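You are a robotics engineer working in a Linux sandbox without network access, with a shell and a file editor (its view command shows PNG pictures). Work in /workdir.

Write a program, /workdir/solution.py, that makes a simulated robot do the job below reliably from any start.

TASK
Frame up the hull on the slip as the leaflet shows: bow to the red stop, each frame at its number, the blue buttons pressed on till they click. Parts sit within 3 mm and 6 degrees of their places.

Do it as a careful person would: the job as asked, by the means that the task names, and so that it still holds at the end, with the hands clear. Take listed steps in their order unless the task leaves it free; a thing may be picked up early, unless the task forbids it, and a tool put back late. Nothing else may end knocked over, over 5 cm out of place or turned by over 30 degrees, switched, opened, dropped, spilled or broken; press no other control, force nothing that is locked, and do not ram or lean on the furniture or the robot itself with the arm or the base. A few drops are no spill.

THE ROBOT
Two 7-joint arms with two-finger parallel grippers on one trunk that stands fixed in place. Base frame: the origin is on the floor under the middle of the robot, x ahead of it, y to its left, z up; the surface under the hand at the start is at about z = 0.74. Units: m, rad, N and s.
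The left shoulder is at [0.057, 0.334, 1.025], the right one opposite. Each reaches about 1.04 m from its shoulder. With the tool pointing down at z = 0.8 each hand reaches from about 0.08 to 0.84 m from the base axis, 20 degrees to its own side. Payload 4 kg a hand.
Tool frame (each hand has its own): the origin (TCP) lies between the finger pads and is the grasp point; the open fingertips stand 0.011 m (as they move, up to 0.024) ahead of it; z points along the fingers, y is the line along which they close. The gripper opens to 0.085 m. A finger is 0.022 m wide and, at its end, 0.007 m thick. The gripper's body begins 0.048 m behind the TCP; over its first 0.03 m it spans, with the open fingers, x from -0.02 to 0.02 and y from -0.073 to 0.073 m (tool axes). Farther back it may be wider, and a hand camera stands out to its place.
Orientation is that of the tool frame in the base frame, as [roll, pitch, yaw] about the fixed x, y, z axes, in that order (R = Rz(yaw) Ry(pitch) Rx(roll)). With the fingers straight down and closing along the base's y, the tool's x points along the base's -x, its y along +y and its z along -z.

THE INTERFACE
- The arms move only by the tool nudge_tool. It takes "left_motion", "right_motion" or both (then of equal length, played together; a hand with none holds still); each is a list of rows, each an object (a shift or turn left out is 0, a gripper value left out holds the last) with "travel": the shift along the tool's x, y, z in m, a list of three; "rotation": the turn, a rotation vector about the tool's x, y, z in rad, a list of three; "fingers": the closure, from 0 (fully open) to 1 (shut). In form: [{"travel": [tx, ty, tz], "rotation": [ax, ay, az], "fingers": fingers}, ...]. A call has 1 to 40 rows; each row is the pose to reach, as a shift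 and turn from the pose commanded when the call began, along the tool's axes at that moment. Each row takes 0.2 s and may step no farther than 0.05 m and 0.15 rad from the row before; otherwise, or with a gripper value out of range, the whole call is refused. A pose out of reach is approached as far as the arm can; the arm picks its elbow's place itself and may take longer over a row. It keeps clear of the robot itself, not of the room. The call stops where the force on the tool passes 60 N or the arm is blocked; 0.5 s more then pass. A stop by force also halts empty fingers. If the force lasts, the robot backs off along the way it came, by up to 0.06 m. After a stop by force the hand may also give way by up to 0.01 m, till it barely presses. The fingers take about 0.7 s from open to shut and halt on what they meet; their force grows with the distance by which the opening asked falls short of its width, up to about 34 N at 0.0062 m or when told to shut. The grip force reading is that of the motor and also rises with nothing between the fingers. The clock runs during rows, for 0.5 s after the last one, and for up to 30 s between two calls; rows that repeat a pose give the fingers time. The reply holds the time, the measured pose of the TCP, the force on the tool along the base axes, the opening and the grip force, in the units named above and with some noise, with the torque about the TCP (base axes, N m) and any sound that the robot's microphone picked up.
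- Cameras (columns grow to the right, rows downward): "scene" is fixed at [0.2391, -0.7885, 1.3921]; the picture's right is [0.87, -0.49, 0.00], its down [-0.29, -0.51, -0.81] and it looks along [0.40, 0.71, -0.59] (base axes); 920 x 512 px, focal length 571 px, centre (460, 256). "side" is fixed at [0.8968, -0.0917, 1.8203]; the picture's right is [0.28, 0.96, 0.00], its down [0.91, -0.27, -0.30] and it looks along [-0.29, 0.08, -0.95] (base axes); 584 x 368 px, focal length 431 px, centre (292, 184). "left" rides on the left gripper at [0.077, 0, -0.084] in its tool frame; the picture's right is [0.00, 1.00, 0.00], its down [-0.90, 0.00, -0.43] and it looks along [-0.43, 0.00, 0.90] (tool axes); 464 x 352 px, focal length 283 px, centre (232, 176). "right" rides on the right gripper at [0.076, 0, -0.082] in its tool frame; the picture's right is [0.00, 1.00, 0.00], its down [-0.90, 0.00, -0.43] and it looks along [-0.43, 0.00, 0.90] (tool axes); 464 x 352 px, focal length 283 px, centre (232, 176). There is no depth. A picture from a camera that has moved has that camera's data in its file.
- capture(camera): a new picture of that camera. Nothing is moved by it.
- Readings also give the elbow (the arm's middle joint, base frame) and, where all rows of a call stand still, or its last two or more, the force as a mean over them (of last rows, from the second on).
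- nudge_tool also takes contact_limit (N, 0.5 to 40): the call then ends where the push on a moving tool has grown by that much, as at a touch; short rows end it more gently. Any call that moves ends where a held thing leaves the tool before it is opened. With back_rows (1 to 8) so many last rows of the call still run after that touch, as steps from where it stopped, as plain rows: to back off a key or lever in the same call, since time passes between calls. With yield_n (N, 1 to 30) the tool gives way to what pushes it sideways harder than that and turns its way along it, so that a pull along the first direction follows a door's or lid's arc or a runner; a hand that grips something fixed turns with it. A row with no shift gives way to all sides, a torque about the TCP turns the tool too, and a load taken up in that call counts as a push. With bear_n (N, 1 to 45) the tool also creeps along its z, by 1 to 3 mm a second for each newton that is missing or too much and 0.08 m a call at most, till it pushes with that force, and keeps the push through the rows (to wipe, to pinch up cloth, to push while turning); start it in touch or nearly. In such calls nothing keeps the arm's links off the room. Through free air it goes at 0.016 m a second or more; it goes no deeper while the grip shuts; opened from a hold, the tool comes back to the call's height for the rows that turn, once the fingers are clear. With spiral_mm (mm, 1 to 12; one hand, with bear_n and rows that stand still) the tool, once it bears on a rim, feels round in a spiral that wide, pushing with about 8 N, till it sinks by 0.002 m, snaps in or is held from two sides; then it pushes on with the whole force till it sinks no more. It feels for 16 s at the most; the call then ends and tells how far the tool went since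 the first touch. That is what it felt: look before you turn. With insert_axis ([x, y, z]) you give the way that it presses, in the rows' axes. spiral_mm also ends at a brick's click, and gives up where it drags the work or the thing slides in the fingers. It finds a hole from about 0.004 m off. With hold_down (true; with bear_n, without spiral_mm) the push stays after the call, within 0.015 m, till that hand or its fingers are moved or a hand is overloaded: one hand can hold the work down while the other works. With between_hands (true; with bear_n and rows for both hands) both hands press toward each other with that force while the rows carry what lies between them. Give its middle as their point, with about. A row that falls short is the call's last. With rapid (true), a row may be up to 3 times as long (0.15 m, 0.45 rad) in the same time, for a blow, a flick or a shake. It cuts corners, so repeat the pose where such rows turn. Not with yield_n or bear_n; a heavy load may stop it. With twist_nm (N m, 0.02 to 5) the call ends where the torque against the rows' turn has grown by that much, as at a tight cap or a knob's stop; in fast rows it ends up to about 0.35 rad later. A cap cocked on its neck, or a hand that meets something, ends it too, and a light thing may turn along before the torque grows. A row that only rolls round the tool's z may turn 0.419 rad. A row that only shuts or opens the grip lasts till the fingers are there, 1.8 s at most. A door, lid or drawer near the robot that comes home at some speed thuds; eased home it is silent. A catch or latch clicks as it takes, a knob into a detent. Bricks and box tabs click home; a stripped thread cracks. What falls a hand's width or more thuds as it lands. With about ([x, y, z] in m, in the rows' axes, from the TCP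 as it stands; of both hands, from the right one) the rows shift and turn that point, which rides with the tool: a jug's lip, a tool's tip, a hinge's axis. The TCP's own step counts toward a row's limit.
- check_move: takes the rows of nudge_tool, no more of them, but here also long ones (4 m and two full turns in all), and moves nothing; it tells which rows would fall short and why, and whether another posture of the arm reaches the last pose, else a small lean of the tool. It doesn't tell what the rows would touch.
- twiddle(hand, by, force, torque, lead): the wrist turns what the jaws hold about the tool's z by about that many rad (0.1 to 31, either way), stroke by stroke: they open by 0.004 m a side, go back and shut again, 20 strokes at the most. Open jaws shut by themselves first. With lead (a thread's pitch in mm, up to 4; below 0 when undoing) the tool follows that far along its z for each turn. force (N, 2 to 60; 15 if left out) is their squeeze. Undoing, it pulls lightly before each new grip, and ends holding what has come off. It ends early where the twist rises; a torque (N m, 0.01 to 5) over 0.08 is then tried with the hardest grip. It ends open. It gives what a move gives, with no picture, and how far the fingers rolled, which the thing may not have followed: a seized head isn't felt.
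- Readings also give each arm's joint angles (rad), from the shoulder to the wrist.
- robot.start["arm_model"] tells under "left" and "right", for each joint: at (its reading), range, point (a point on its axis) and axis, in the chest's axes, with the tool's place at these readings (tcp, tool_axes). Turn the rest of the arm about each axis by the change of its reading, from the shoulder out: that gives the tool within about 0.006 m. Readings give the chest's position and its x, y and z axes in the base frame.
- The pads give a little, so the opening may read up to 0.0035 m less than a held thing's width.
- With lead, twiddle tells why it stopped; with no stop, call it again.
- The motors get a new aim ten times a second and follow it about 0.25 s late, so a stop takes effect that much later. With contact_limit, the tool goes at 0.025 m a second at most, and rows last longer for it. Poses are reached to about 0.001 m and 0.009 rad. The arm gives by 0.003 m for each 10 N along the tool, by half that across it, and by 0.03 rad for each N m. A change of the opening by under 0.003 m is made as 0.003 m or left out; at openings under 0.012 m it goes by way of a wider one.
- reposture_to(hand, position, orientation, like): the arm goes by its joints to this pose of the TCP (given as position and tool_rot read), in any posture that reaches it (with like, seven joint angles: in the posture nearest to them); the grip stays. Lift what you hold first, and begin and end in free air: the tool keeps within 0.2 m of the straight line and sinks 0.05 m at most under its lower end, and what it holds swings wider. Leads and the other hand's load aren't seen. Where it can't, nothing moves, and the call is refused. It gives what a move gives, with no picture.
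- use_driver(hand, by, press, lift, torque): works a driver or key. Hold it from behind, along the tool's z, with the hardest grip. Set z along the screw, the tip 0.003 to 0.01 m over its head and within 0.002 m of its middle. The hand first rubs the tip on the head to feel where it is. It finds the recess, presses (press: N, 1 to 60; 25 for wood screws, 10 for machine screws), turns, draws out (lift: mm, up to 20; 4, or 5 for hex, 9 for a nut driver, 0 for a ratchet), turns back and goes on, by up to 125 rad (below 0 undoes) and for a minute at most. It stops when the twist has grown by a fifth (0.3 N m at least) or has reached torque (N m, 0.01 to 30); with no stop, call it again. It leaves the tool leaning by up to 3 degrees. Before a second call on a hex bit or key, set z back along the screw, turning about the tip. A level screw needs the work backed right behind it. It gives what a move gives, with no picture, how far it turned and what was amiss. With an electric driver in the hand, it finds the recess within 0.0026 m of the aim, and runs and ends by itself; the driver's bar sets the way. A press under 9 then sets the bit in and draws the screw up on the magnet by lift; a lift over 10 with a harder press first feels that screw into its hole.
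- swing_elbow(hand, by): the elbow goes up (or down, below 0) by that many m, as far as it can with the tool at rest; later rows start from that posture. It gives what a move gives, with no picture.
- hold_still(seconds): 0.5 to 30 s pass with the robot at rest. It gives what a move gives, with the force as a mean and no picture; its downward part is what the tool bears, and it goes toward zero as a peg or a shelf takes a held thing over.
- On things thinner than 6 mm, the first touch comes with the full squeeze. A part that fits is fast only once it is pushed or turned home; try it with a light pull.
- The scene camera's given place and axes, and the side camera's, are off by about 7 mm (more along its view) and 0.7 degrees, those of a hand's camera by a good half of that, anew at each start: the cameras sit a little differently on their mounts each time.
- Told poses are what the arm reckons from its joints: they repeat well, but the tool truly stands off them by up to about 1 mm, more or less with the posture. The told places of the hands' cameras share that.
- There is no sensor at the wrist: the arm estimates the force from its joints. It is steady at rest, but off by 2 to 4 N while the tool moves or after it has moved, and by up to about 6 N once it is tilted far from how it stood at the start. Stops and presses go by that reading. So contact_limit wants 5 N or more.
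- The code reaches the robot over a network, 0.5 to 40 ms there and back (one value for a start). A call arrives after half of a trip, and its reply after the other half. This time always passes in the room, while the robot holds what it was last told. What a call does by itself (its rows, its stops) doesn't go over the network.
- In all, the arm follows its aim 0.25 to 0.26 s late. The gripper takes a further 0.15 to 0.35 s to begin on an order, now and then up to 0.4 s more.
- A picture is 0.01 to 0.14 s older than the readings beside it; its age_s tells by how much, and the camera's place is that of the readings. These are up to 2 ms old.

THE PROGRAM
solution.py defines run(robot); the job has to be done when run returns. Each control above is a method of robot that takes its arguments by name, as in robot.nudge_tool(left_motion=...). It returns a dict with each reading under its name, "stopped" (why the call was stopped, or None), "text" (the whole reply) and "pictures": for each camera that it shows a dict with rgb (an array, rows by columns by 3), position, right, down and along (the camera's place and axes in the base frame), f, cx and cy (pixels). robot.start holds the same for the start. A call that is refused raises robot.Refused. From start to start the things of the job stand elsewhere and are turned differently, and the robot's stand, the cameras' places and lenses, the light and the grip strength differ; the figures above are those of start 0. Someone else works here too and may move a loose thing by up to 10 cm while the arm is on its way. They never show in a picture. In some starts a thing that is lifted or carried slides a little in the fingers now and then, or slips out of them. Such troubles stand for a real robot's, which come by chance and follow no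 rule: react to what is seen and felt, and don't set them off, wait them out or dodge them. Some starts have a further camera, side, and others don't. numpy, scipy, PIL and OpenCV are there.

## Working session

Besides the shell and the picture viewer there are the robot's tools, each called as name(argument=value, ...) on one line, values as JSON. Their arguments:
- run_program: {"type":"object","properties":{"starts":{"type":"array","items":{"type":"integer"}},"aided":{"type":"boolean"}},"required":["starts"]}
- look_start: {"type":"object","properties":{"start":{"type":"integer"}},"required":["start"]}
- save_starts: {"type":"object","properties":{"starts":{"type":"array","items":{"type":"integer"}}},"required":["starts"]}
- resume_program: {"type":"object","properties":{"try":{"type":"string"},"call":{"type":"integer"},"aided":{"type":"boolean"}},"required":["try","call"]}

Start 0 reads:
clock: 0.0
left_position: [0.4691, 0.2736, 1.0343]
left_tool_rot: [-3.14, 0.0, 3.142]
left_contact_force: [0.0, 0.0, 0.0]
left_wrist_torque: [0.0, 0.0, 0.0]
left_finger_gap: 0.0852
left_grip_force: 0.1
left_joint angles: [-0.632, 0.522, -1.211, 1.559, 0.49, 1.403, 2.525]
left_elbow: [0.2192, 0.4591, 1.3932]
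right_position: [0.5201, -0.1578, 1.0127]
right_tool_rot: [3.142, -0.002, -3.14]
right_contact_force: [0.0, 0.0, 0.0]
right_wrist_torque: [0.0, 0.0, 0.0]
right_finger_gap: 0.0852
right_grip_force: 0.2
right_joint angles: [-0.042, 0.552, -0.679, 1.347, 0.34, 1.361, 2.508]
right_elbow: [0.2771, -0.3459, 1.385]
chest position: [0.0001, -0.0, 1.0249]
chest axes: [[1.0, 0.0004, 0.0], [-0.0004, 1.0, 0.0], [0.0, 0.0, 1.0]]
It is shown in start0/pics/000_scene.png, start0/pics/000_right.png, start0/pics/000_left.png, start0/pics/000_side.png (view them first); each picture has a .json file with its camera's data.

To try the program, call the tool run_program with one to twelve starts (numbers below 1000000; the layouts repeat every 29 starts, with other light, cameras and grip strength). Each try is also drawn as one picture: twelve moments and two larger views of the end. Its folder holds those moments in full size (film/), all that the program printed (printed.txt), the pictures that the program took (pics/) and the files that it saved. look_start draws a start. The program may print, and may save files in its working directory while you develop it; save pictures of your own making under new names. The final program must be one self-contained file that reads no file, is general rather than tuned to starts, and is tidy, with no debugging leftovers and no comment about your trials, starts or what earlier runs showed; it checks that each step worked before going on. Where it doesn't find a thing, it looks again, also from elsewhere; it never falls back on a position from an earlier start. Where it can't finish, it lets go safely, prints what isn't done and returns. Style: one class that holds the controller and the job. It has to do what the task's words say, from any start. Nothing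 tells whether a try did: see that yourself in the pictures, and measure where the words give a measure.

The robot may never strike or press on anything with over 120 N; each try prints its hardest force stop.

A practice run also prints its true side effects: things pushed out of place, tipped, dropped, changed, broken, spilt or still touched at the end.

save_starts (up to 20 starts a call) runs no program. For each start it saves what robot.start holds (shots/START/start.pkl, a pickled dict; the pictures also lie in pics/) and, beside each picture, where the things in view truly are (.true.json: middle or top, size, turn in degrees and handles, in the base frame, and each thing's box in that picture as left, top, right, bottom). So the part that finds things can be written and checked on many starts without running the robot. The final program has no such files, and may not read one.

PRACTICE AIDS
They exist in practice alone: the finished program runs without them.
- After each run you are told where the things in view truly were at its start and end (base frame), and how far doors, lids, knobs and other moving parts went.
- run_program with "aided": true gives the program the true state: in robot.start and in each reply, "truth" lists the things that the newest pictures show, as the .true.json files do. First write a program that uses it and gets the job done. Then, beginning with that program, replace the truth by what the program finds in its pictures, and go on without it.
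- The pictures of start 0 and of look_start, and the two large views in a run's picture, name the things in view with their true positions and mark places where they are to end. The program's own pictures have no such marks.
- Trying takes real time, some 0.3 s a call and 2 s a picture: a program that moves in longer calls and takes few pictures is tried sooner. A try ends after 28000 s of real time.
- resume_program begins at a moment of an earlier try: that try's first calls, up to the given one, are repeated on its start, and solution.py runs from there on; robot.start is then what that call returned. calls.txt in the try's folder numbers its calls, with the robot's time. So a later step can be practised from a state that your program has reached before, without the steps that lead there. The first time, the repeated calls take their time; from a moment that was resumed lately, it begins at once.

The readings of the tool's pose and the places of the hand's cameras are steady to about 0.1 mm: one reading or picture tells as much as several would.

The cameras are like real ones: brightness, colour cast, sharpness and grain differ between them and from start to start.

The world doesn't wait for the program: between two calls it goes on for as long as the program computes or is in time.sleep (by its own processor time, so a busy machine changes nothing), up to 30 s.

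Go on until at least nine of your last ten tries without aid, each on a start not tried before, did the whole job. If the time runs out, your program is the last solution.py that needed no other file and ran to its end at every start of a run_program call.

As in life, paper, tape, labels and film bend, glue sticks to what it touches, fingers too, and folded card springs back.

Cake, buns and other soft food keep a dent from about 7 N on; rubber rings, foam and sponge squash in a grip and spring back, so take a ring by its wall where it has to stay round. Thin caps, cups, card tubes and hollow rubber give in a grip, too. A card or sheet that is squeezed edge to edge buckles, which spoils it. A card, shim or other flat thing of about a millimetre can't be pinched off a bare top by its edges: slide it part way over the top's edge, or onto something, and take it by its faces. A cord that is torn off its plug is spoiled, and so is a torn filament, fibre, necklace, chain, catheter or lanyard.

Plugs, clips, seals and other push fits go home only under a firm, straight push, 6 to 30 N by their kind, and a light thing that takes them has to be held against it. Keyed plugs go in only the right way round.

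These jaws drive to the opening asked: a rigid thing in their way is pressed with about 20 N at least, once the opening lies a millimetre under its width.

```bash
cd /workdir; ls -laR . | head -50; for f in start0/pics/*.json; do echo $f; cat $f; echo; done; nproc; free -g; python3 -V
```

```text
.:
total 16
drwxr-xr-x  4 agent agent 4096 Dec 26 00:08 .
drwxr-xr-x 22 root  root  4096 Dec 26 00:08 ..
drwxr-xr-x  2 agent agent 4096 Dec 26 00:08 pics
drwxr-xr-x  3 agent agent 4096 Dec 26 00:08 start0

./pics:
total 8
drwxr-xr-x 2 agent agent 4096 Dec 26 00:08 .
drwxr-xr-x 4 agent agent 4096 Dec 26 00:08 ..

./start0:
total 12
drwxr-xr-x 3 agent agent 4096 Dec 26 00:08 .
drwxr-xr-x 4 agent agent 4096 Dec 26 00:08 ..
drwxr-xr-x 2 agent agent 4096 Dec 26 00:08 pics

./start0/pics:
total 1524
drwxr-xr-x 2 agent agent   4096 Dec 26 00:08 .
drwxr-xr-x 3 agent agent   4096 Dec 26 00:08 ..
-rw-r--r-- 1 agent agent    191 Jan  1  1970 000_left.json
-rw-r--r-- 1 agent agent 210103 Jan  1  1970 000_left.png
-rw-r--r-- 1 agent agent    196 Jan  1  1970 000_right.json
-rw-r--r-- 1 agent agent 232506 Jan  1  1970 000_right.png
-rw-r--r-- 1 agent agent    198 Jan  1  1970 000_scene.json
-rw-r--r-- 1 agent agent 717680 Jan  1  1970 000_scene.png
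-rw-r--r-- 1 agent agent    198 Jan  1  1970 000_side.json
-rw-r--r-- 1 agent agent 365147 Jan  1  1970 000_side.png
start0/pics/000_left.json
{"position": [0.3918, 0.274, 1.119], "right": [-0.0, 1.0, -0.001], "down": [0.9023, 0.0005, 0.4311], "along": [0.4311, -0.0009, -0.9023], "f": 282.6, "cx": 232.0, "cy": 176.0, "age_s": 0.027}
start0/pics/000_right.json
{"position": [0.4455, -0.1584, 1.0952], "right": [-0.0016, 1.0, 0.0016], "down": [0.9037, 0.0007, 0.4281], "along": [0.4281, 0.0021, -0.9037], "f": 282.6, "cx": 232.0, "cy": 176.0, "age_s": 0.019}
start0/pics/000_scene.json
{"position": [0.2391, -0.7885, 1.3921], "right": [0.8722, -0.4891, 0.0], "down": [-0.2872, -0.5122, -0.8094], "along": [0.3959, 0.706, -0.5872], "f": 571.3, "cx": 460.0, "cy": 256.0, "age_s": 0.109}
start0/pics/000_side.json
{"position": [0.8968, -0.0917, 1.8203], "right": [0.2788, 0.9604, 0.0], "down": [0.9149, -0.2656, -0.3039], "along": [-0.2919, 0.0847, -0.9527], "f": 430.9, "cx": 292.0, "cy": 184.0, "age_s": 0.091}
2
               total        used        free      shared  buff/cache   available
Mem:               3           0           3           0           0           3
Swap:              0           0           0
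Python 3.13.15
```

View /workdir/start0/pics/000_scene.png

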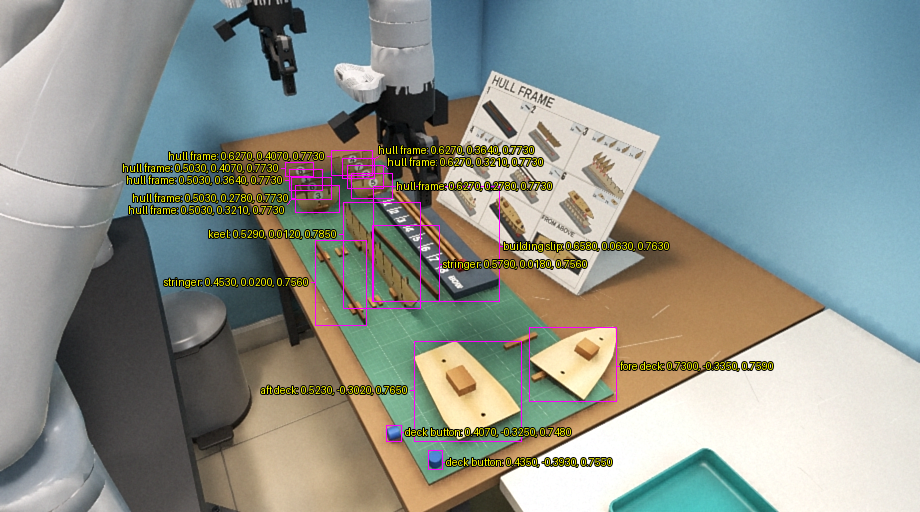

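View /workdir/start0/pics/000_right.png

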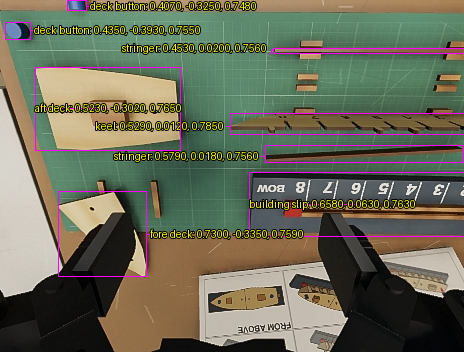

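View /workdir/start0/pics/000_left.png

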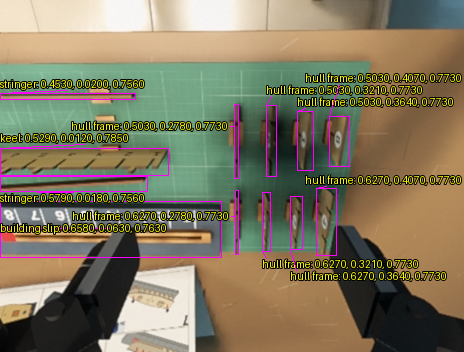

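View /workdir/start0/pics/000_side.png

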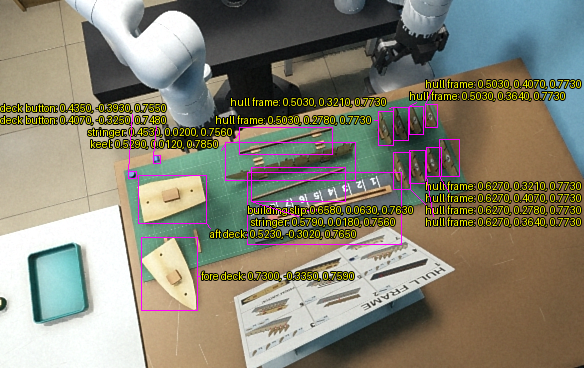

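save_starts(starts=[0,1,2,3,4,5,6,7,8,9,10,11,12,13,14,15,16,17,18,19])

```text
shots/0: start.pkl, pics/000_scene.true.json, pics/000_right.true.json, pics/000_left.true.json, pics/000_side.true.json
shots/1: start.pkl, pics/000_scene.true.json, pics/000_right.true.json, pics/000_left.true.json, pics/000_side.true.json
shots/2: start.pkl, pics/000_scene.true.json, pics/000_right.true.json, pics/000_left.true.json, pics/000_side.true.json
shots/3: start.pkl, pics/000_scene.true.json, pics/000_right.true.json, pics/000_left.true.json, pics/000_side.true.json
shots/4: start.pkl, pics/000_scene.true.json, pics/000_right.true.json, pics/000_left.true.json, pics/000_side.true.json
shots/5: start.pkl, pics/000_scene.true.json, pics/000_right.true.json, pics/000_left.true.json, pics/000_side.true.json
shots/6: start.pkl, pics/000_scene.true.json, pics/000_right.true.json, pics/000_left.true.json, pics/000_side.true.json
shots/7: start.pkl, pics/000_scene.true.json, pics/000_right.true.json, pics/000_left.true.json, pics/000_side.true.json
shots/8: start.pkl, pics/000_scene.true.json, pics/000_right.true.json, pics/000_left.true.json, pics/000_side.true.json
shots/9: start.pkl, pics/000_scene.true.json, pics/000_right.true.json, pics/000_left.true.json, pics/000_side.true.json
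shots/10: start.pkl, pics/000_scene.true.json, pics/000_right.true.json, pics/000_left.true.json, pics/000_side.true.json
shots/11: start.pkl, pics/000_scene.true.json, pics/000_right.true.json, pics/000_left.true.json, pics/000_side.true.json
shots/12: start.pkl, pics/000_scene.true.json, pics/000_right.true.json, pics/000_left.true.json, pics/000_side.true.json
shots/13: start.pkl, pics/000_scene.true.json, pics/000_right.true.json, pics/000_left.true.json, pics/000_side.true.json
shots/14: start.pkl, pics/000_scene.true.json, pics/000_right.true.json, pics/000_left.true.json, pics/000_side.true.json
shots/15: start.pkl, pics/000_scene.true.json, pics/000_right.true.json, pics/000_left.true.json, pics/000_side.true.json
shots/16: start.pkl, pics/000_scene.true.json, pics/000_right.true.json, pics/000_left.true.json, pics/000_side.true.json
shots/17: start.pkl, pics/000_scene.true.json, pics/000_right.true.json, pics/000_left.true.json, pics/000_side.true.json
shots/18: start.pkl, pics/000_scene.true.json, pics/000_right.true.json, pics/000_left.true.json, pics/000_side.true.json
shots/19: start.pkl, pics/000_scene.true.json, pics/000_right.true.json, pics/000_left.true.json, pics/000_side.true.json
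```

```bash
cd /workdir; ls -R shots/0 pics | head -40; cat shots/0/pics/000_scene.true.json; echo; python3 -c "
import pickle
s=pickle.load(open('shots/0/start.pkl','rb'))
for k,v in s.items():
    if k=='pictures':
        for c,p in v.items(): print(c,{a:(b.shape if a=='rgb' else b) for a,b in p.items()})
    else: print(k,repr(v))
"; pip list 2>/dev/null
```

```text
pics:

shots/0:
pics
start.pkl

shots/0/pics:
000_left.json
000_left.png
000_left.true.json
000_right.json
000_right.png
000_right.true.json
000_scene.json
000_scene.png
000_scene.true.json
000_side.json
000_side.png
000_side.true.json
{"time_s": 0.0, "things": [{"name": "building slip", "centre": [0.658, 0.063, 0.763], "size": [0.38, 0.09, 0.03], "yaw": -91.0, "tilt": 0, "foot_top_z": [0.748, 0.778], "box": [373, 186, 499, 301]}, {"name": "keel", "centre": [0.529, 0.012, 0.785], "size": [0.34, 0.004, 0.075], "yaw": -90.0, "tilt": 0, "foot_top_z": [0.748, 0.823], "box": [343, 202, 420, 308]}, {"name": "hull frame", "centre": [0.503, 0.364, 0.773], "size": [0.004, 0.072, 0.05], "yaw": -90.0, "tilt": 0, "foot_top_z": [0.748, 0.798], "box": [289, 169, 322, 190]}, {"name": "hull frame", "centre": [0.627, 0.321, 0.773], "size": [0.004, 0.084, 0.05], "yaw": -90.0, "tilt": 0, "foot_top_z": [0.748, 0.798], "box": [347, 165, 383, 188]}, {"name": "hull frame", "centre": [0.503, 0.278, 0.773], "size": [0.004, 0.092, 0.05], "yaw": -90.0, "tilt": 0, "foot_top_z": [0.748, 0.798], "box": [295, 185, 339, 212]}, {"name": "hull frame", "centre": [0.627, 0.407, 0.773], "size": [0.004, 0.1, 0.05], "yaw": -90.0, "tilt": 0, "foot_top_z": [0.748, 0.798], "box": [331, 150, 372, 175]}, {"name": "hull frame", "centre": [0.627, 0.278, 0.773], "size": [0.004, 0.096, 0.05], "yaw": -90.0, "tilt": 0, "foot_top_z": [0.748, 0.798], "box":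 [351, 173, 392, 198]}, {"name": "hull frame", "centre": [0.503, 0.321, 0.773], "size": [0.004, 0.088, 0.05], "yaw": -90.0, "tilt": 0, "foot_top_z": [0.748, 0.798], "box": [291, 177, 331, 199]}, {"name": "hull frame", "centre": [0.627, 0.364, 0.773], "size": [0.004, 0.078, 0.05], "yaw": -90.0, "tilt": 0, "foot_top_z": [0.748, 0.798], "box": [342, 158, 374, 178]}, {"name": "hull frame", "centre": [0.503, 0.407, 0.773], "size": [0.004, 0.062, 0.05], "yaw": -90.0, "tilt": 0, "foot_top_z": [0.748, 0.798], "box": [285, 162, 313, 176]}, {"name": "stringer", "centre": [0.453, 0.02, 0.756], "size": [0.256, 0.004, 0.016], "yaw": -90.0, "tilt": 0, "foot_top_z": [0.748, 0.763], "box": [315, 240, 366, 325]}, {"name": "stringer", "centre": [0.579, 0.018, 0.756], "size": [0.256, 0.004, 0.016], "yaw": 94.0, "tilt": 0, "foot_top_z": [0.748, 0.763], "box": [372, 225, 439, 301]}, {"name": "aft deck", "centre": [0.523, -0.302, 0.765], "size": [0.161, 0.102, 0.019], "yaw": -90.0, "tilt": 0, "foot_top_z": [0.756, 0.775], "box": [414, 341, 521, 441]}, {"name": "fore deck", "centre": [0.73, -0.335, 0.759], "size": [0.175, 0.098, 0.019], "yaw": 19.0, "tilt": 10, "foot_top_z": [0.734, 0.785], "box": [529, 327, 616, 401]}, {"name": "deck button", "centre": [0.407, -0.325, 0.748], "size": [0.017, 0.017, 0.015], "yaw": 89.0, "tilt": 87, "foot_top_z": [0.737, 0.76], "box": [386, 425, 401, 441]}, {"name": "deck button", "centre": [0.435, -0.393, 0.755], "size": [0.017, 0.017, 0.015], "yaw": 98.0, "tilt": 0, "foot_top_z": [0.748, 0.763], "box": [428, 450, 442, 469]}]}
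stopped None
text 'clock: 0.0\nleft_position: [0.4691, 0.2736, 1.0343]\nleft_tool_rot: [-3.14, 0.0, 3.142]\nleft_contact_force: [0.0, 0.0, 0.0]\nleft_wrist_torque: [0.0, 0.0, 0.0]\nleft_finger_gap: 0.0852\nleft_grip_force: 0.1\nleft_joint angles: [-0.632, 0.522, -1.211, 1.559, 0.49, 1.403, 2.525]\nleft_elbow: [0.2192, 0.4591, 1.3932]\nright_position: [0.5201, -0.1578, 1.0127]\nright_tool_rot: [3.142, -0.002, -3.14]\nright_contact_force: [0.0, 0.0, 0.0]\nright_wrist_torque: [0.0, 0.0, 0.0]\nright_finger_gap: 0.0852\nright_grip_force: 0.2\nright_joint angles: [-0.042, 0.552, -0.679, 1.347, 0.34, 1.361, 2.508]\nright_elbow: [0.2771, -0.3459, 1.385]\nchest position: [0.0001, -0.0, 1.0249]\nchest axes: [[1.0, 0.0004, 0.0], [-0.0004, 1.0, 0.0], [0.0, 0.0, 1.0]]'
clock 0.0
left_position [0.4691, 0.2736, 1.0343]
left_tool_rot [-3.14, 0.0, 3.142]
left_contact_force [0.0, 0.0, 0.0]
left_wrist_torque [0.0, 0.0, 0.0]
left_finger_gap 0.0852
left_grip_force 0.1
left_joint angles [-0.632, 0.522, -1.211, 1.559, 0.49, 1.403, 2.525]
left_elbow [0.2192, 0.4591, 1.3932]
right_position [0.5201, -0.1578, 1.0127]
right_tool_rot [3.142, -0.002, -3.14]
right_contact_force [0.0, 0.0, 0.0]
right_wrist_torque [0.0, 0.0, 0.0]
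right_finger_gap 0.0852
right_grip_force 0.2
right_joint angles [-0.042, 0.552, -0.679, 1.347, 0.34, 1.361, 2.508]
right_elbow [0.2771, -0.3459, 1.385]
chest position [0.0001, -0.0, 1.0249]
chest axes [[1.0, 0.0004, 0.0], [-0.0004, 1.0, 0.0], [0.0, 0.0, 1.0]]
scene {'position': array([ 0.2391, -0.7885,  1.3921]), 'right': array([ 0.8722, -0.4891,  0.    ]), 'down': array([-0.2872, -0.5122, -0.8094]), 'along': array([ 0.3959,  0.706 , -0.5872]), 'f': 571.3, 'cx': 460.0, 'cy': 256.0, 'age_s': 0.109, 'rgb': (512, 920, 3)}
right {'position': array([ 0.4455, -0.1584,  1.0952]), 'right': array([-0.0016,  1.    ,  0.0016]), 'down': array([9.037e-01, 7.000e-04, 4.281e-01]), 'along': array([ 0.4281,  0.0021, -0.9037]), 'f': 282.6, 'cx': 232.0, 'cy': 176.0, 'age_s': 0.019, 'rgb': (352, 464, 3)}
left {'position': array([0.3918, 0.274 , 1.119 ]), 'right': array([-0.   ,  1.   , -0.001]), 'down': array([9.023e-01, 5.000e-04, 4.311e-01]), 'along': array([ 4.311e-01, -9.000e-04, -9.023e-01]), 'f': 282.6, 'cx': 232.0, 'cy': 176.0, 'age_s': 0.027, 'rgb': (352, 464, 3)}
side {'position': array([ 0.8968, -0.0917,  1.8203]), 'right': array([0.2788, 0.9604, 0.    ]), 'down': array([ 0.9149, -0.2656, -0.3039]), 'along': array([-0.2919,  0.0847, -0.9527]), 'f': 430.9, 'cx': 292.0, 'cy': 184.0, 'age_s': 0.091, 'rgb': (368, 584, 3)}
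arm_model {'left': {'at': [-0.63198, 0.5215, -1.21039, 1.55806, 0.49114, 1.40377, 2.52567], 'range': [[-3.05433, 3.05433], [-2.19911, 2.19911], [-3.05433, 3.05433], [0.03491, 2.53073], [-3.05433, 3.05433], [-2.04204, 2.04204], [-3.05433, 3.05433]], 'point': [[0.06, 0.33, -0.1284], [0.0568, 0.3343, 0.0], [0.1376, 0.4014, 0.1824], [0.2194, 0.4584, 0.3678], [0.3842, 0.3346, 0.3365], [0.4693, 0.274, 0.3191], [0.4694, 0.2736, 0.1516]], 'axis': [[0.0, 0.0, -1.0], [-0.5907, 0.8069, 0.0], [0.402, 0.2943, 0.8671], [0.4464, 0.7638, -0.4662], [0.8045, -0.5707, -0.1645], [0.5784, 0.8157, -0.0011], [0.0009, -0.0019, -1.0]], 'slides': [False, False, False, False, False, False, False], 'tcp': [0.4695, 0.2733, 0.0096], 'tool_axes': [[-1.0, 0.0009, -0.0009], [0.0009, 1.0, -0.0019], [0.0009, -0.0019, -1.0]]}, 'right': {'at': [-0.04189, 0.55117, -0.67893, 1.34705, 0.34121, 1.36223, 2.50804], 'range': [[-3.05433, 3.05433], [-2.19911, 2.19911], [-3.05433, 3.05433], [0.03491, 2.53073], [-3.05433, 3.05433], [-2.04204, 2.04204], [-3.05433, 3.05433]], 'point': [[0.06, -0.33, -0.1284], [0.0598, -0.3354, 0.0], [0.1696, -0.3464, 0.1792], [0.2764, -0.3459, 0.3606], [0.4374, -0.2199, 0.3192], [0.5207, -0.1584, 0.2972], [0.5203, -0.1581, 0.1297]], 'axis': [[0.0, 0.0, 1.0], [0.042, 0.9991, 0.0], [-0.5232, 0.022, -0.8519], [-0.5019, 0.8, 0.3289], [-0.7877, -0.5798, 0.2083], [-0.5926, 0.8055, 0.0017], [0.0019, -0.0006, 1.0]], 'slides': [False, False, False, False, False, False, False], 'tcp': [0.52, -0.158, -0.0123], 'tool_axes': [[-1.0, -0.0007, 0.0019], [-0.0007, 1.0, 0.0006], [-0.0019, 0.0006, -1.0]]}}
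```

save_starts(starts=[20,21,22,23,24,25,26,27,28])

```text
shots/20: start.pkl, pics/000_scene.true.json, pics/000_right.true.json, pics/000_left.true.json, pics/000_side.true.json
shots/21: start.pkl, pics/000_scene.true.json, pics/000_right.true.json, pics/000_left.true.json, pics/000_side.true.json
shots/22: start.pkl, pics/000_scene.true.json, pics/000_right.true.json, pics/000_left.true.json, pics/000_side.true.json
shots/23: start.pkl, pics/000_scene.true.json, pics/000_right.true.json, pics/000_left.true.json, pics/000_side.true.json
shots/24: start.pkl, pics/000_scene.true.json, pics/000_right.true.json, pics/000_left.true.json, pics/000_side.true.json
shots/25: start.pkl, pics/000_scene.true.json, pics/000_right.true.json, pics/000_left.true.json, pics/000_side.true.json
shots/26: start.pkl, pics/000_scene.true.json, pics/000_right.true.json, pics/000_left.true.json, pics/000_side.true.json
shots/27: start.pkl, pics/000_scene.true.json, pics/000_right.true.json, pics/000_left.true.json, pics/000_side.true.json
shots/28: start.pkl, pics/000_scene.true.json, pics/000_right.true.json, pics/000_left.true.json, pics/000_side.true.json
```

```bash
cd /workdir; mkdir -p tmp; python3 -c "
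import cv2, numpy, scipy, PIL; print(cv2.__version__, numpy.__version__, scipy.__version__, PIL.__version__)
im=cv2.imread('shots/0/pics/000_scene.png')
c=im[60:490,260:690]
cv2.imwrite('tmp/a.png',cv2.resize(c,None,fx=3,fy=3,interpolation=cv2.INTER_CUBIC))
"; python3 -c "import matplotlib; print(matplotlib.__version__)"; python3 -c "import mujoco"; python3 -c "import numba"; which gcc g++
python3 - <<'E'
import json,glob
for s in range(29):
    T={}
    seen=[]
    for c in ['scene','side','left','right']:
        try: d=json.load(open(f'/workdir/shots/{s}/pics/000_{c}.true.json'))
        except: continue
        for t in d['things']:
            k=(t['name'],tuple(t['centre']))
            if k not in T: T[k]=t
    print('---',s)
    for k,t in sorted(T.items(),key=lambda x:(x[0][0],x[1]['size'][1])):
        print('  ',t['name'],t['centre'],t['size'],t['yaw'],t['tilt'],t['foot_top_z'])
    if s>=5: break
E
```

```text
4.12.0 2.3.5 1.16.1 12.3.0
--- 0
   aft deck [0.523, -0.302, 0.765] [0.161, 0.102, 0.019] -90.0 0 [0.756, 0.775]
   building slip [0.658, 0.063, 0.763] [0.38, 0.09, 0.03] -91.0 0 [0.748, 0.778]
   deck button [0.407, -0.325, 0.748] [0.017, 0.017, 0.015] 89.0 87 [0.737, 0.76]
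   deck button [0.435, -0.393, 0.755] [0.017, 0.017, 0.015] 98.0 0 [0.748, 0.763]
   fore deck [0.73, -0.335, 0.759] [0.175, 0.098, 0.019] 19.0 10 [0.734, 0.785]
   hull frame [0.503, 0.407, 0.773] [0.004, 0.062, 0.05] -90.0 0 [0.748, 0.798]
   hull frame [0.503, 0.364, 0.773] [0.004, 0.072, 0.05] -90.0 0 [0.748, 0.798]
   hull frame [0.627, 0.364, 0.773] [0.004, 0.078, 0.05] -90.0 0 [0.748, 0.798]
   hull frame [0.627, 0.321, 0.773] [0.004, 0.084, 0.05] -90.0 0 [0.748, 0.798]
   hull frame [0.503, 0.321, 0.773] [0.004, 0.088, 0.05] -90.0 0 [0.748, 0.798]
   hull frame [0.503, 0.278, 0.773] [0.004, 0.092, 0.05] -90.0 0 [0.748, 0.798]
   hull frame [0.627, 0.278, 0.773] [0.004, 0.096, 0.05] -90.0 0 [0.748, 0.798]
   hull frame [0.627, 0.407, 0.773] [0.004, 0.1, 0.05] -90.0 0 [0.748, 0.798]
   keel [0.529, 0.012, 0.785] [0.34, 0.004, 0.075] -90.0 0 [0.748, 0.823]
   stringer [0.453, 0.02, 0.756] [0.256, 0.004, 0.016] -90.0 0 [0.748, 0.763]
   stringer [0.579, 0.018, 0.756] [0.256, 0.004, 0.016] 94.0 0 [0.748, 0.763]
--- 1
   aft deck [0.371, -0.195, 0.765] [0.161, 0.102, 0.019] -90.0 0 [0.756, 0.775]
   building slip [0.484, 0.123, 0.763] [0.38, 0.09, 0.03] -90.0 0 [0.748, 0.778]
   deck button [0.271, -0.268, 0.755] [0.017, 0.017, 0.015] 122.0 0 [0.748, 0.763]
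   deck button [0.335, -0.33, 0.747] [0.017, 0.017, 0.015] 68.0 0 [0.74, 0.755]
   fore deck [0.501, -0.199, 0.765] [0.175, 0.098, 0.019] -90.0 0 [0.756, 0.775]
   hull frame [0.349, 0.515, 0.773] [0.004, 0.062, 0.05] -90.0 0 [0.748, 0.798]
   hull frame [0.349, 0.472, 0.773] [0.004, 0.072, 0.05] -90.0 0 [0.748, 0.798]
   hull frame [0.473, 0.472, 0.773] [0.004, 0.078, 0.05] -90.0 0 [0.748, 0.798]
   hull frame [0.473, 0.429, 0.773] [0.004, 0.084, 0.05] -90.0 0 [0.748, 0.798]
   hull frame [0.349, 0.429, 0.773] [0.004, 0.088, 0.05] -90.0 0 [0.748, 0.798]
   hull frame [0.35, 0.386, 0.773] [0.004, 0.092, 0.05] -90.0 0 [0.748, 0.798]
   hull frame [0.474, 0.386, 0.773] [0.004, 0.096, 0.05] -90.0 0 [0.748, 0.798]
   hull frame [0.473, 0.515, 0.773] [0.004, 0.1, 0.05] -90.0 0 [0.748, 0.798]
   keel [0.376, 0.12, 0.785] [0.34, 0.004, 0.075] -90.0 0 [0.748, 0.823]
   stringer [0.284, 0.176, 0.756] [0.256, 0.004, 0.016] -93.0 0 [0.748, 0.763]
   stringer [0.336, 0.128, 0.756] [0.256, 0.004, 0.016] -90.0 0 [0.748, 0.763]
--- 2
   aft deck [0.523, -0.252, 0.765] [0.161, 0.102, 0.019] -90.0 0 [0.756, 0.775]
   building slip [0.637, 0.065, 0.763] [0.38, 0.09, 0.03] -90.0 0 [0.748, 0.778]
   deck button [0.441, -0.271, 0.755] [0.017, 0.017, 0.015] 105.0 0 [0.748, 0.763]
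   deck button [0.411, -0.373, 0.747] [0.017, 0.017, 0.015] -23.0 0 [0.74, 0.755]
   fore deck [0.692, -0.221, 0.764] [0.175, 0.098, 0.019] 177.0 10 [0.74, 0.788]
   hull frame [0.503, 0.457, 0.773] [0.004, 0.062, 0.05] -90.0 0 [0.748, 0.798]
   hull frame [0.503, 0.414, 0.773] [0.004, 0.072, 0.05] -90.0 0 [0.748, 0.798]
   hull frame [0.627, 0.414, 0.773] [0.004, 0.078, 0.05] -90.0 0 [0.748, 0.798]
   hull frame [0.627, 0.371, 0.773] [0.004, 0.084, 0.05] -90.0 0 [0.748, 0.798]
   hull frame [0.503, 0.371, 0.773] [0.004, 0.088, 0.05] -90.0 0 [0.748, 0.798]
   hull frame [0.503, 0.328, 0.773] [0.004, 0.092, 0.05] -90.0 0 [0.748, 0.798]
   hull frame [0.627, 0.328, 0.773] [0.004, 0.096, 0.05] -90.0 0 [0.748, 0.798]
   hull frame [0.627, 0.457, 0.773] [0.004, 0.1, 0.05] -90.0 0 [0.748, 0.798]
   keel [0.529, 0.062, 0.785] [0.34, 0.004, 0.075] -90.0 0 [0.748, 0.823]
   stringer [0.428, 0.019, 0.756] [0.256, 0.004, 0.016] -81.0 0 [0.748, 0.763]
   stringer [0.489, 0.07, 0.756] [0.256, 0.004, 0.016] -90.0 0 [0.748, 0.763]
--- 3
   aft deck [0.373, -0.303, 0.765] [0.161, 0.102, 0.019] -90.0 0 [0.756, 0.775]
   building slip [0.487, 0.015, 0.763] [0.38, 0.09, 0.03] -90.0 0 [0.748, 0.778]
   deck button [0.254, -0.315, 0.747] [0.017, 0.017, 0.015] 66.0 0 [0.74, 0.755]
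   deck button [0.289, -0.33, 0.755] [0.017, 0.017, 0.015] -90.0 0 [0.748, 0.763]
   fore deck [0.543, -0.336, 0.764] [0.175, 0.098, 0.019] -174.0 10 [0.74, 0.788]
   hull frame [0.353, 0.407, 0.773] [0.004, 0.062, 0.05] -90.0 0 [0.748, 0.798]
   hull frame [0.353, 0.364, 0.773] [0.004, 0.072, 0.05] -90.0 0 [0.748, 0.798]
   hull frame [0.477, 0.364, 0.773] [0.004, 0.078, 0.05] -90.0 0 [0.748, 0.798]
   hull frame [0.477, 0.321, 0.773] [0.004, 0.084, 0.05] -90.0 0 [0.748, 0.798]
   hull frame [0.353, 0.321, 0.773] [0.004, 0.088, 0.05] -90.0 0 [0.748, 0.798]
   hull frame [0.353, 0.278, 0.773] [0.004, 0.092, 0.05] -90.0 0 [0.748, 0.798]
   hull frame [0.477, 0.278, 0.773] [0.004, 0.096, 0.05] -90.0 0 [0.748, 0.798]
   hull frame [0.477, 0.407, 0.773] [0.004, 0.1, 0.05] -90.0 0 [0.748, 0.798]
   keel [0.379, 0.012, 0.785] [0.34, 0.004, 0.075] -90.0 0 [0.748, 0.823]
   stringer [0.359, 0.303, 0.756] [0.256, 0.004, 0.016] -1.0 0 [0.748, 0.763]
   stringer [0.339, 0.02, 0.756] [0.256, 0.004, 0.016] -90.0 0 [0.748, 0.763]
--- 4
   aft deck [0.5, -0.339, 0.765] [0.161, 0.102, 0.019] 20.0 0 [0.756, 0.775]
   building slip [0.637, 0.015, 0.763] [0.38, 0.09, 0.03] -90.0 0 [0.748, 0.778]
   deck button [0.404, -0.193, 0.747] [0.017, 0.017, 0.015] 105.0 0 [0.74, 0.755]
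   deck button [0.443, -0.214, 0.755] [0.017, 0.017, 0.015] 131.0 0 [0.748, 0.763]
   fore deck [0.703, -0.36, 0.763] [0.175, 0.098, 0.019] -170.0 8 [0.74, 0.785]
   hull frame [0.503, 0.407, 0.773] [0.004, 0.062, 0.05] -90.0 0 [0.748, 0.798]
   hull frame [0.503, 0.364, 0.773] [0.004, 0.072, 0.05] -90.0 0 [0.748, 0.798]
   hull frame [0.627, 0.364, 0.773] [0.004, 0.078, 0.05] -90.0 0 [0.748, 0.798]
   hull frame [0.627, 0.321, 0.773] [0.004, 0.084, 0.05] -90.0 0 [0.748, 0.798]
   hull frame [0.503, 0.321, 0.773] [0.004, 0.088, 0.05] -90.0 0 [0.748, 0.798]
   hull frame [0.503, 0.278, 0.773] [0.004, 0.092, 0.05] -90.0 0 [0.748, 0.798]
   hull frame [0.627, 0.278, 0.773] [0.004, 0.096, 0.05] -90.0 0 [0.748, 0.798]
   hull frame [0.627, 0.407, 0.773] [0.004, 0.1, 0.05] -90.0 0 [0.748, 0.798]
   keel [0.529, 0.012, 0.785] [0.34, 0.004, 0.075] -90.0 0 [0.748, 0.823]
   stringer [0.432, 0.076, 0.756] [0.256, 0.004, 0.016] 102.0 0 [0.748, 0.763]
   stringer [0.489, 0.02, 0.756] [0.256, 0.004, 0.016] -90.0 0 [0.748, 0.763]
--- 5
   aft deck [0.534, -0.222, 0.765] [0.161, 0.102, 0.019] 95.0 0 [0.756, 0.775]
   building slip [0.637, 0.115, 0.763] [0.38, 0.09, 0.03] -90.0 0 [0.748, 0.778]
   deck button [0.406, -0.228, 0.748] [0.017, 0.017, 0.015] 94.0 87 [0.737, 0.76]
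   deck button [0.406, -0.267, 0.748] [0.017, 0.017, 0.015] 81.0 87 [0.737, 0.76]
   fore deck [0.705, -0.219, 0.761] [0.175, 0.098, 0.019] -57.0 13 [0.731, 0.79]
   hull frame [0.503, 0.507, 0.773] [0.004, 0.062, 0.05] -90.0 0 [0.748, 0.798]
   hull frame [0.503, 0.464, 0.773] [0.004, 0.072, 0.05] -90.0 0 [0.748, 0.798]
   hull frame [0.627, 0.464, 0.773] [0.004, 0.078, 0.05] -90.0 0 [0.748, 0.798]
   hull frame [0.627, 0.421, 0.773] [0.004, 0.084, 0.05] -90.0 0 [0.748, 0.798]
   hull frame [0.503, 0.421, 0.773] [0.004, 0.088, 0.05] -90.0 0 [0.748, 0.798]
   hull frame [0.503, 0.378, 0.773] [0.004, 0.092, 0.05] -90.0 0 [0.748, 0.798]
   hull frame [0.627, 0.378, 0.773] [0.004, 0.096, 0.05] -90.0 0 [0.748, 0.798]
   hull frame [0.627, 0.507, 0.773] [0.004, 0.1, 0.05] -90.0 0 [0.748, 0.798]
   keel [0.529, 0.112, 0.785] [0.34, 0.004, 0.075] -90.0 0 [0.748, 0.823]
   stringer [0.453, 0.12, 0.756] [0.256, 0.004, 0.016] -90.0 0 [0.748, 0.763]
   stringer [0.489, 0.12, 0.756] [0.256, 0.004, 0.016] -90.0 0 [0.748, 0.763]Traceback (most recent call last):
  File "<string>", line 1, in <module>
    import matplotlib; print(matplotlib.__version__)
    ^^^^^^^^^^^^^^^^^
ModuleNotFoundError: No module named 'matplotlib'
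Traceback (most recent call last):
  File "<string>", line 1, in <module>
    import numba
ModuleNotFoundError: No module named 'numba'
which: no gcc in (/usr/local/sbin:/usr/local/bin:/usr/sbin:/usr/bin:/sbin:/bin)
which: no g++ in (/usr/local/sbin:/usr/local/bin:/usr/sbin:/usr/bin:/sbin:/bin)
```

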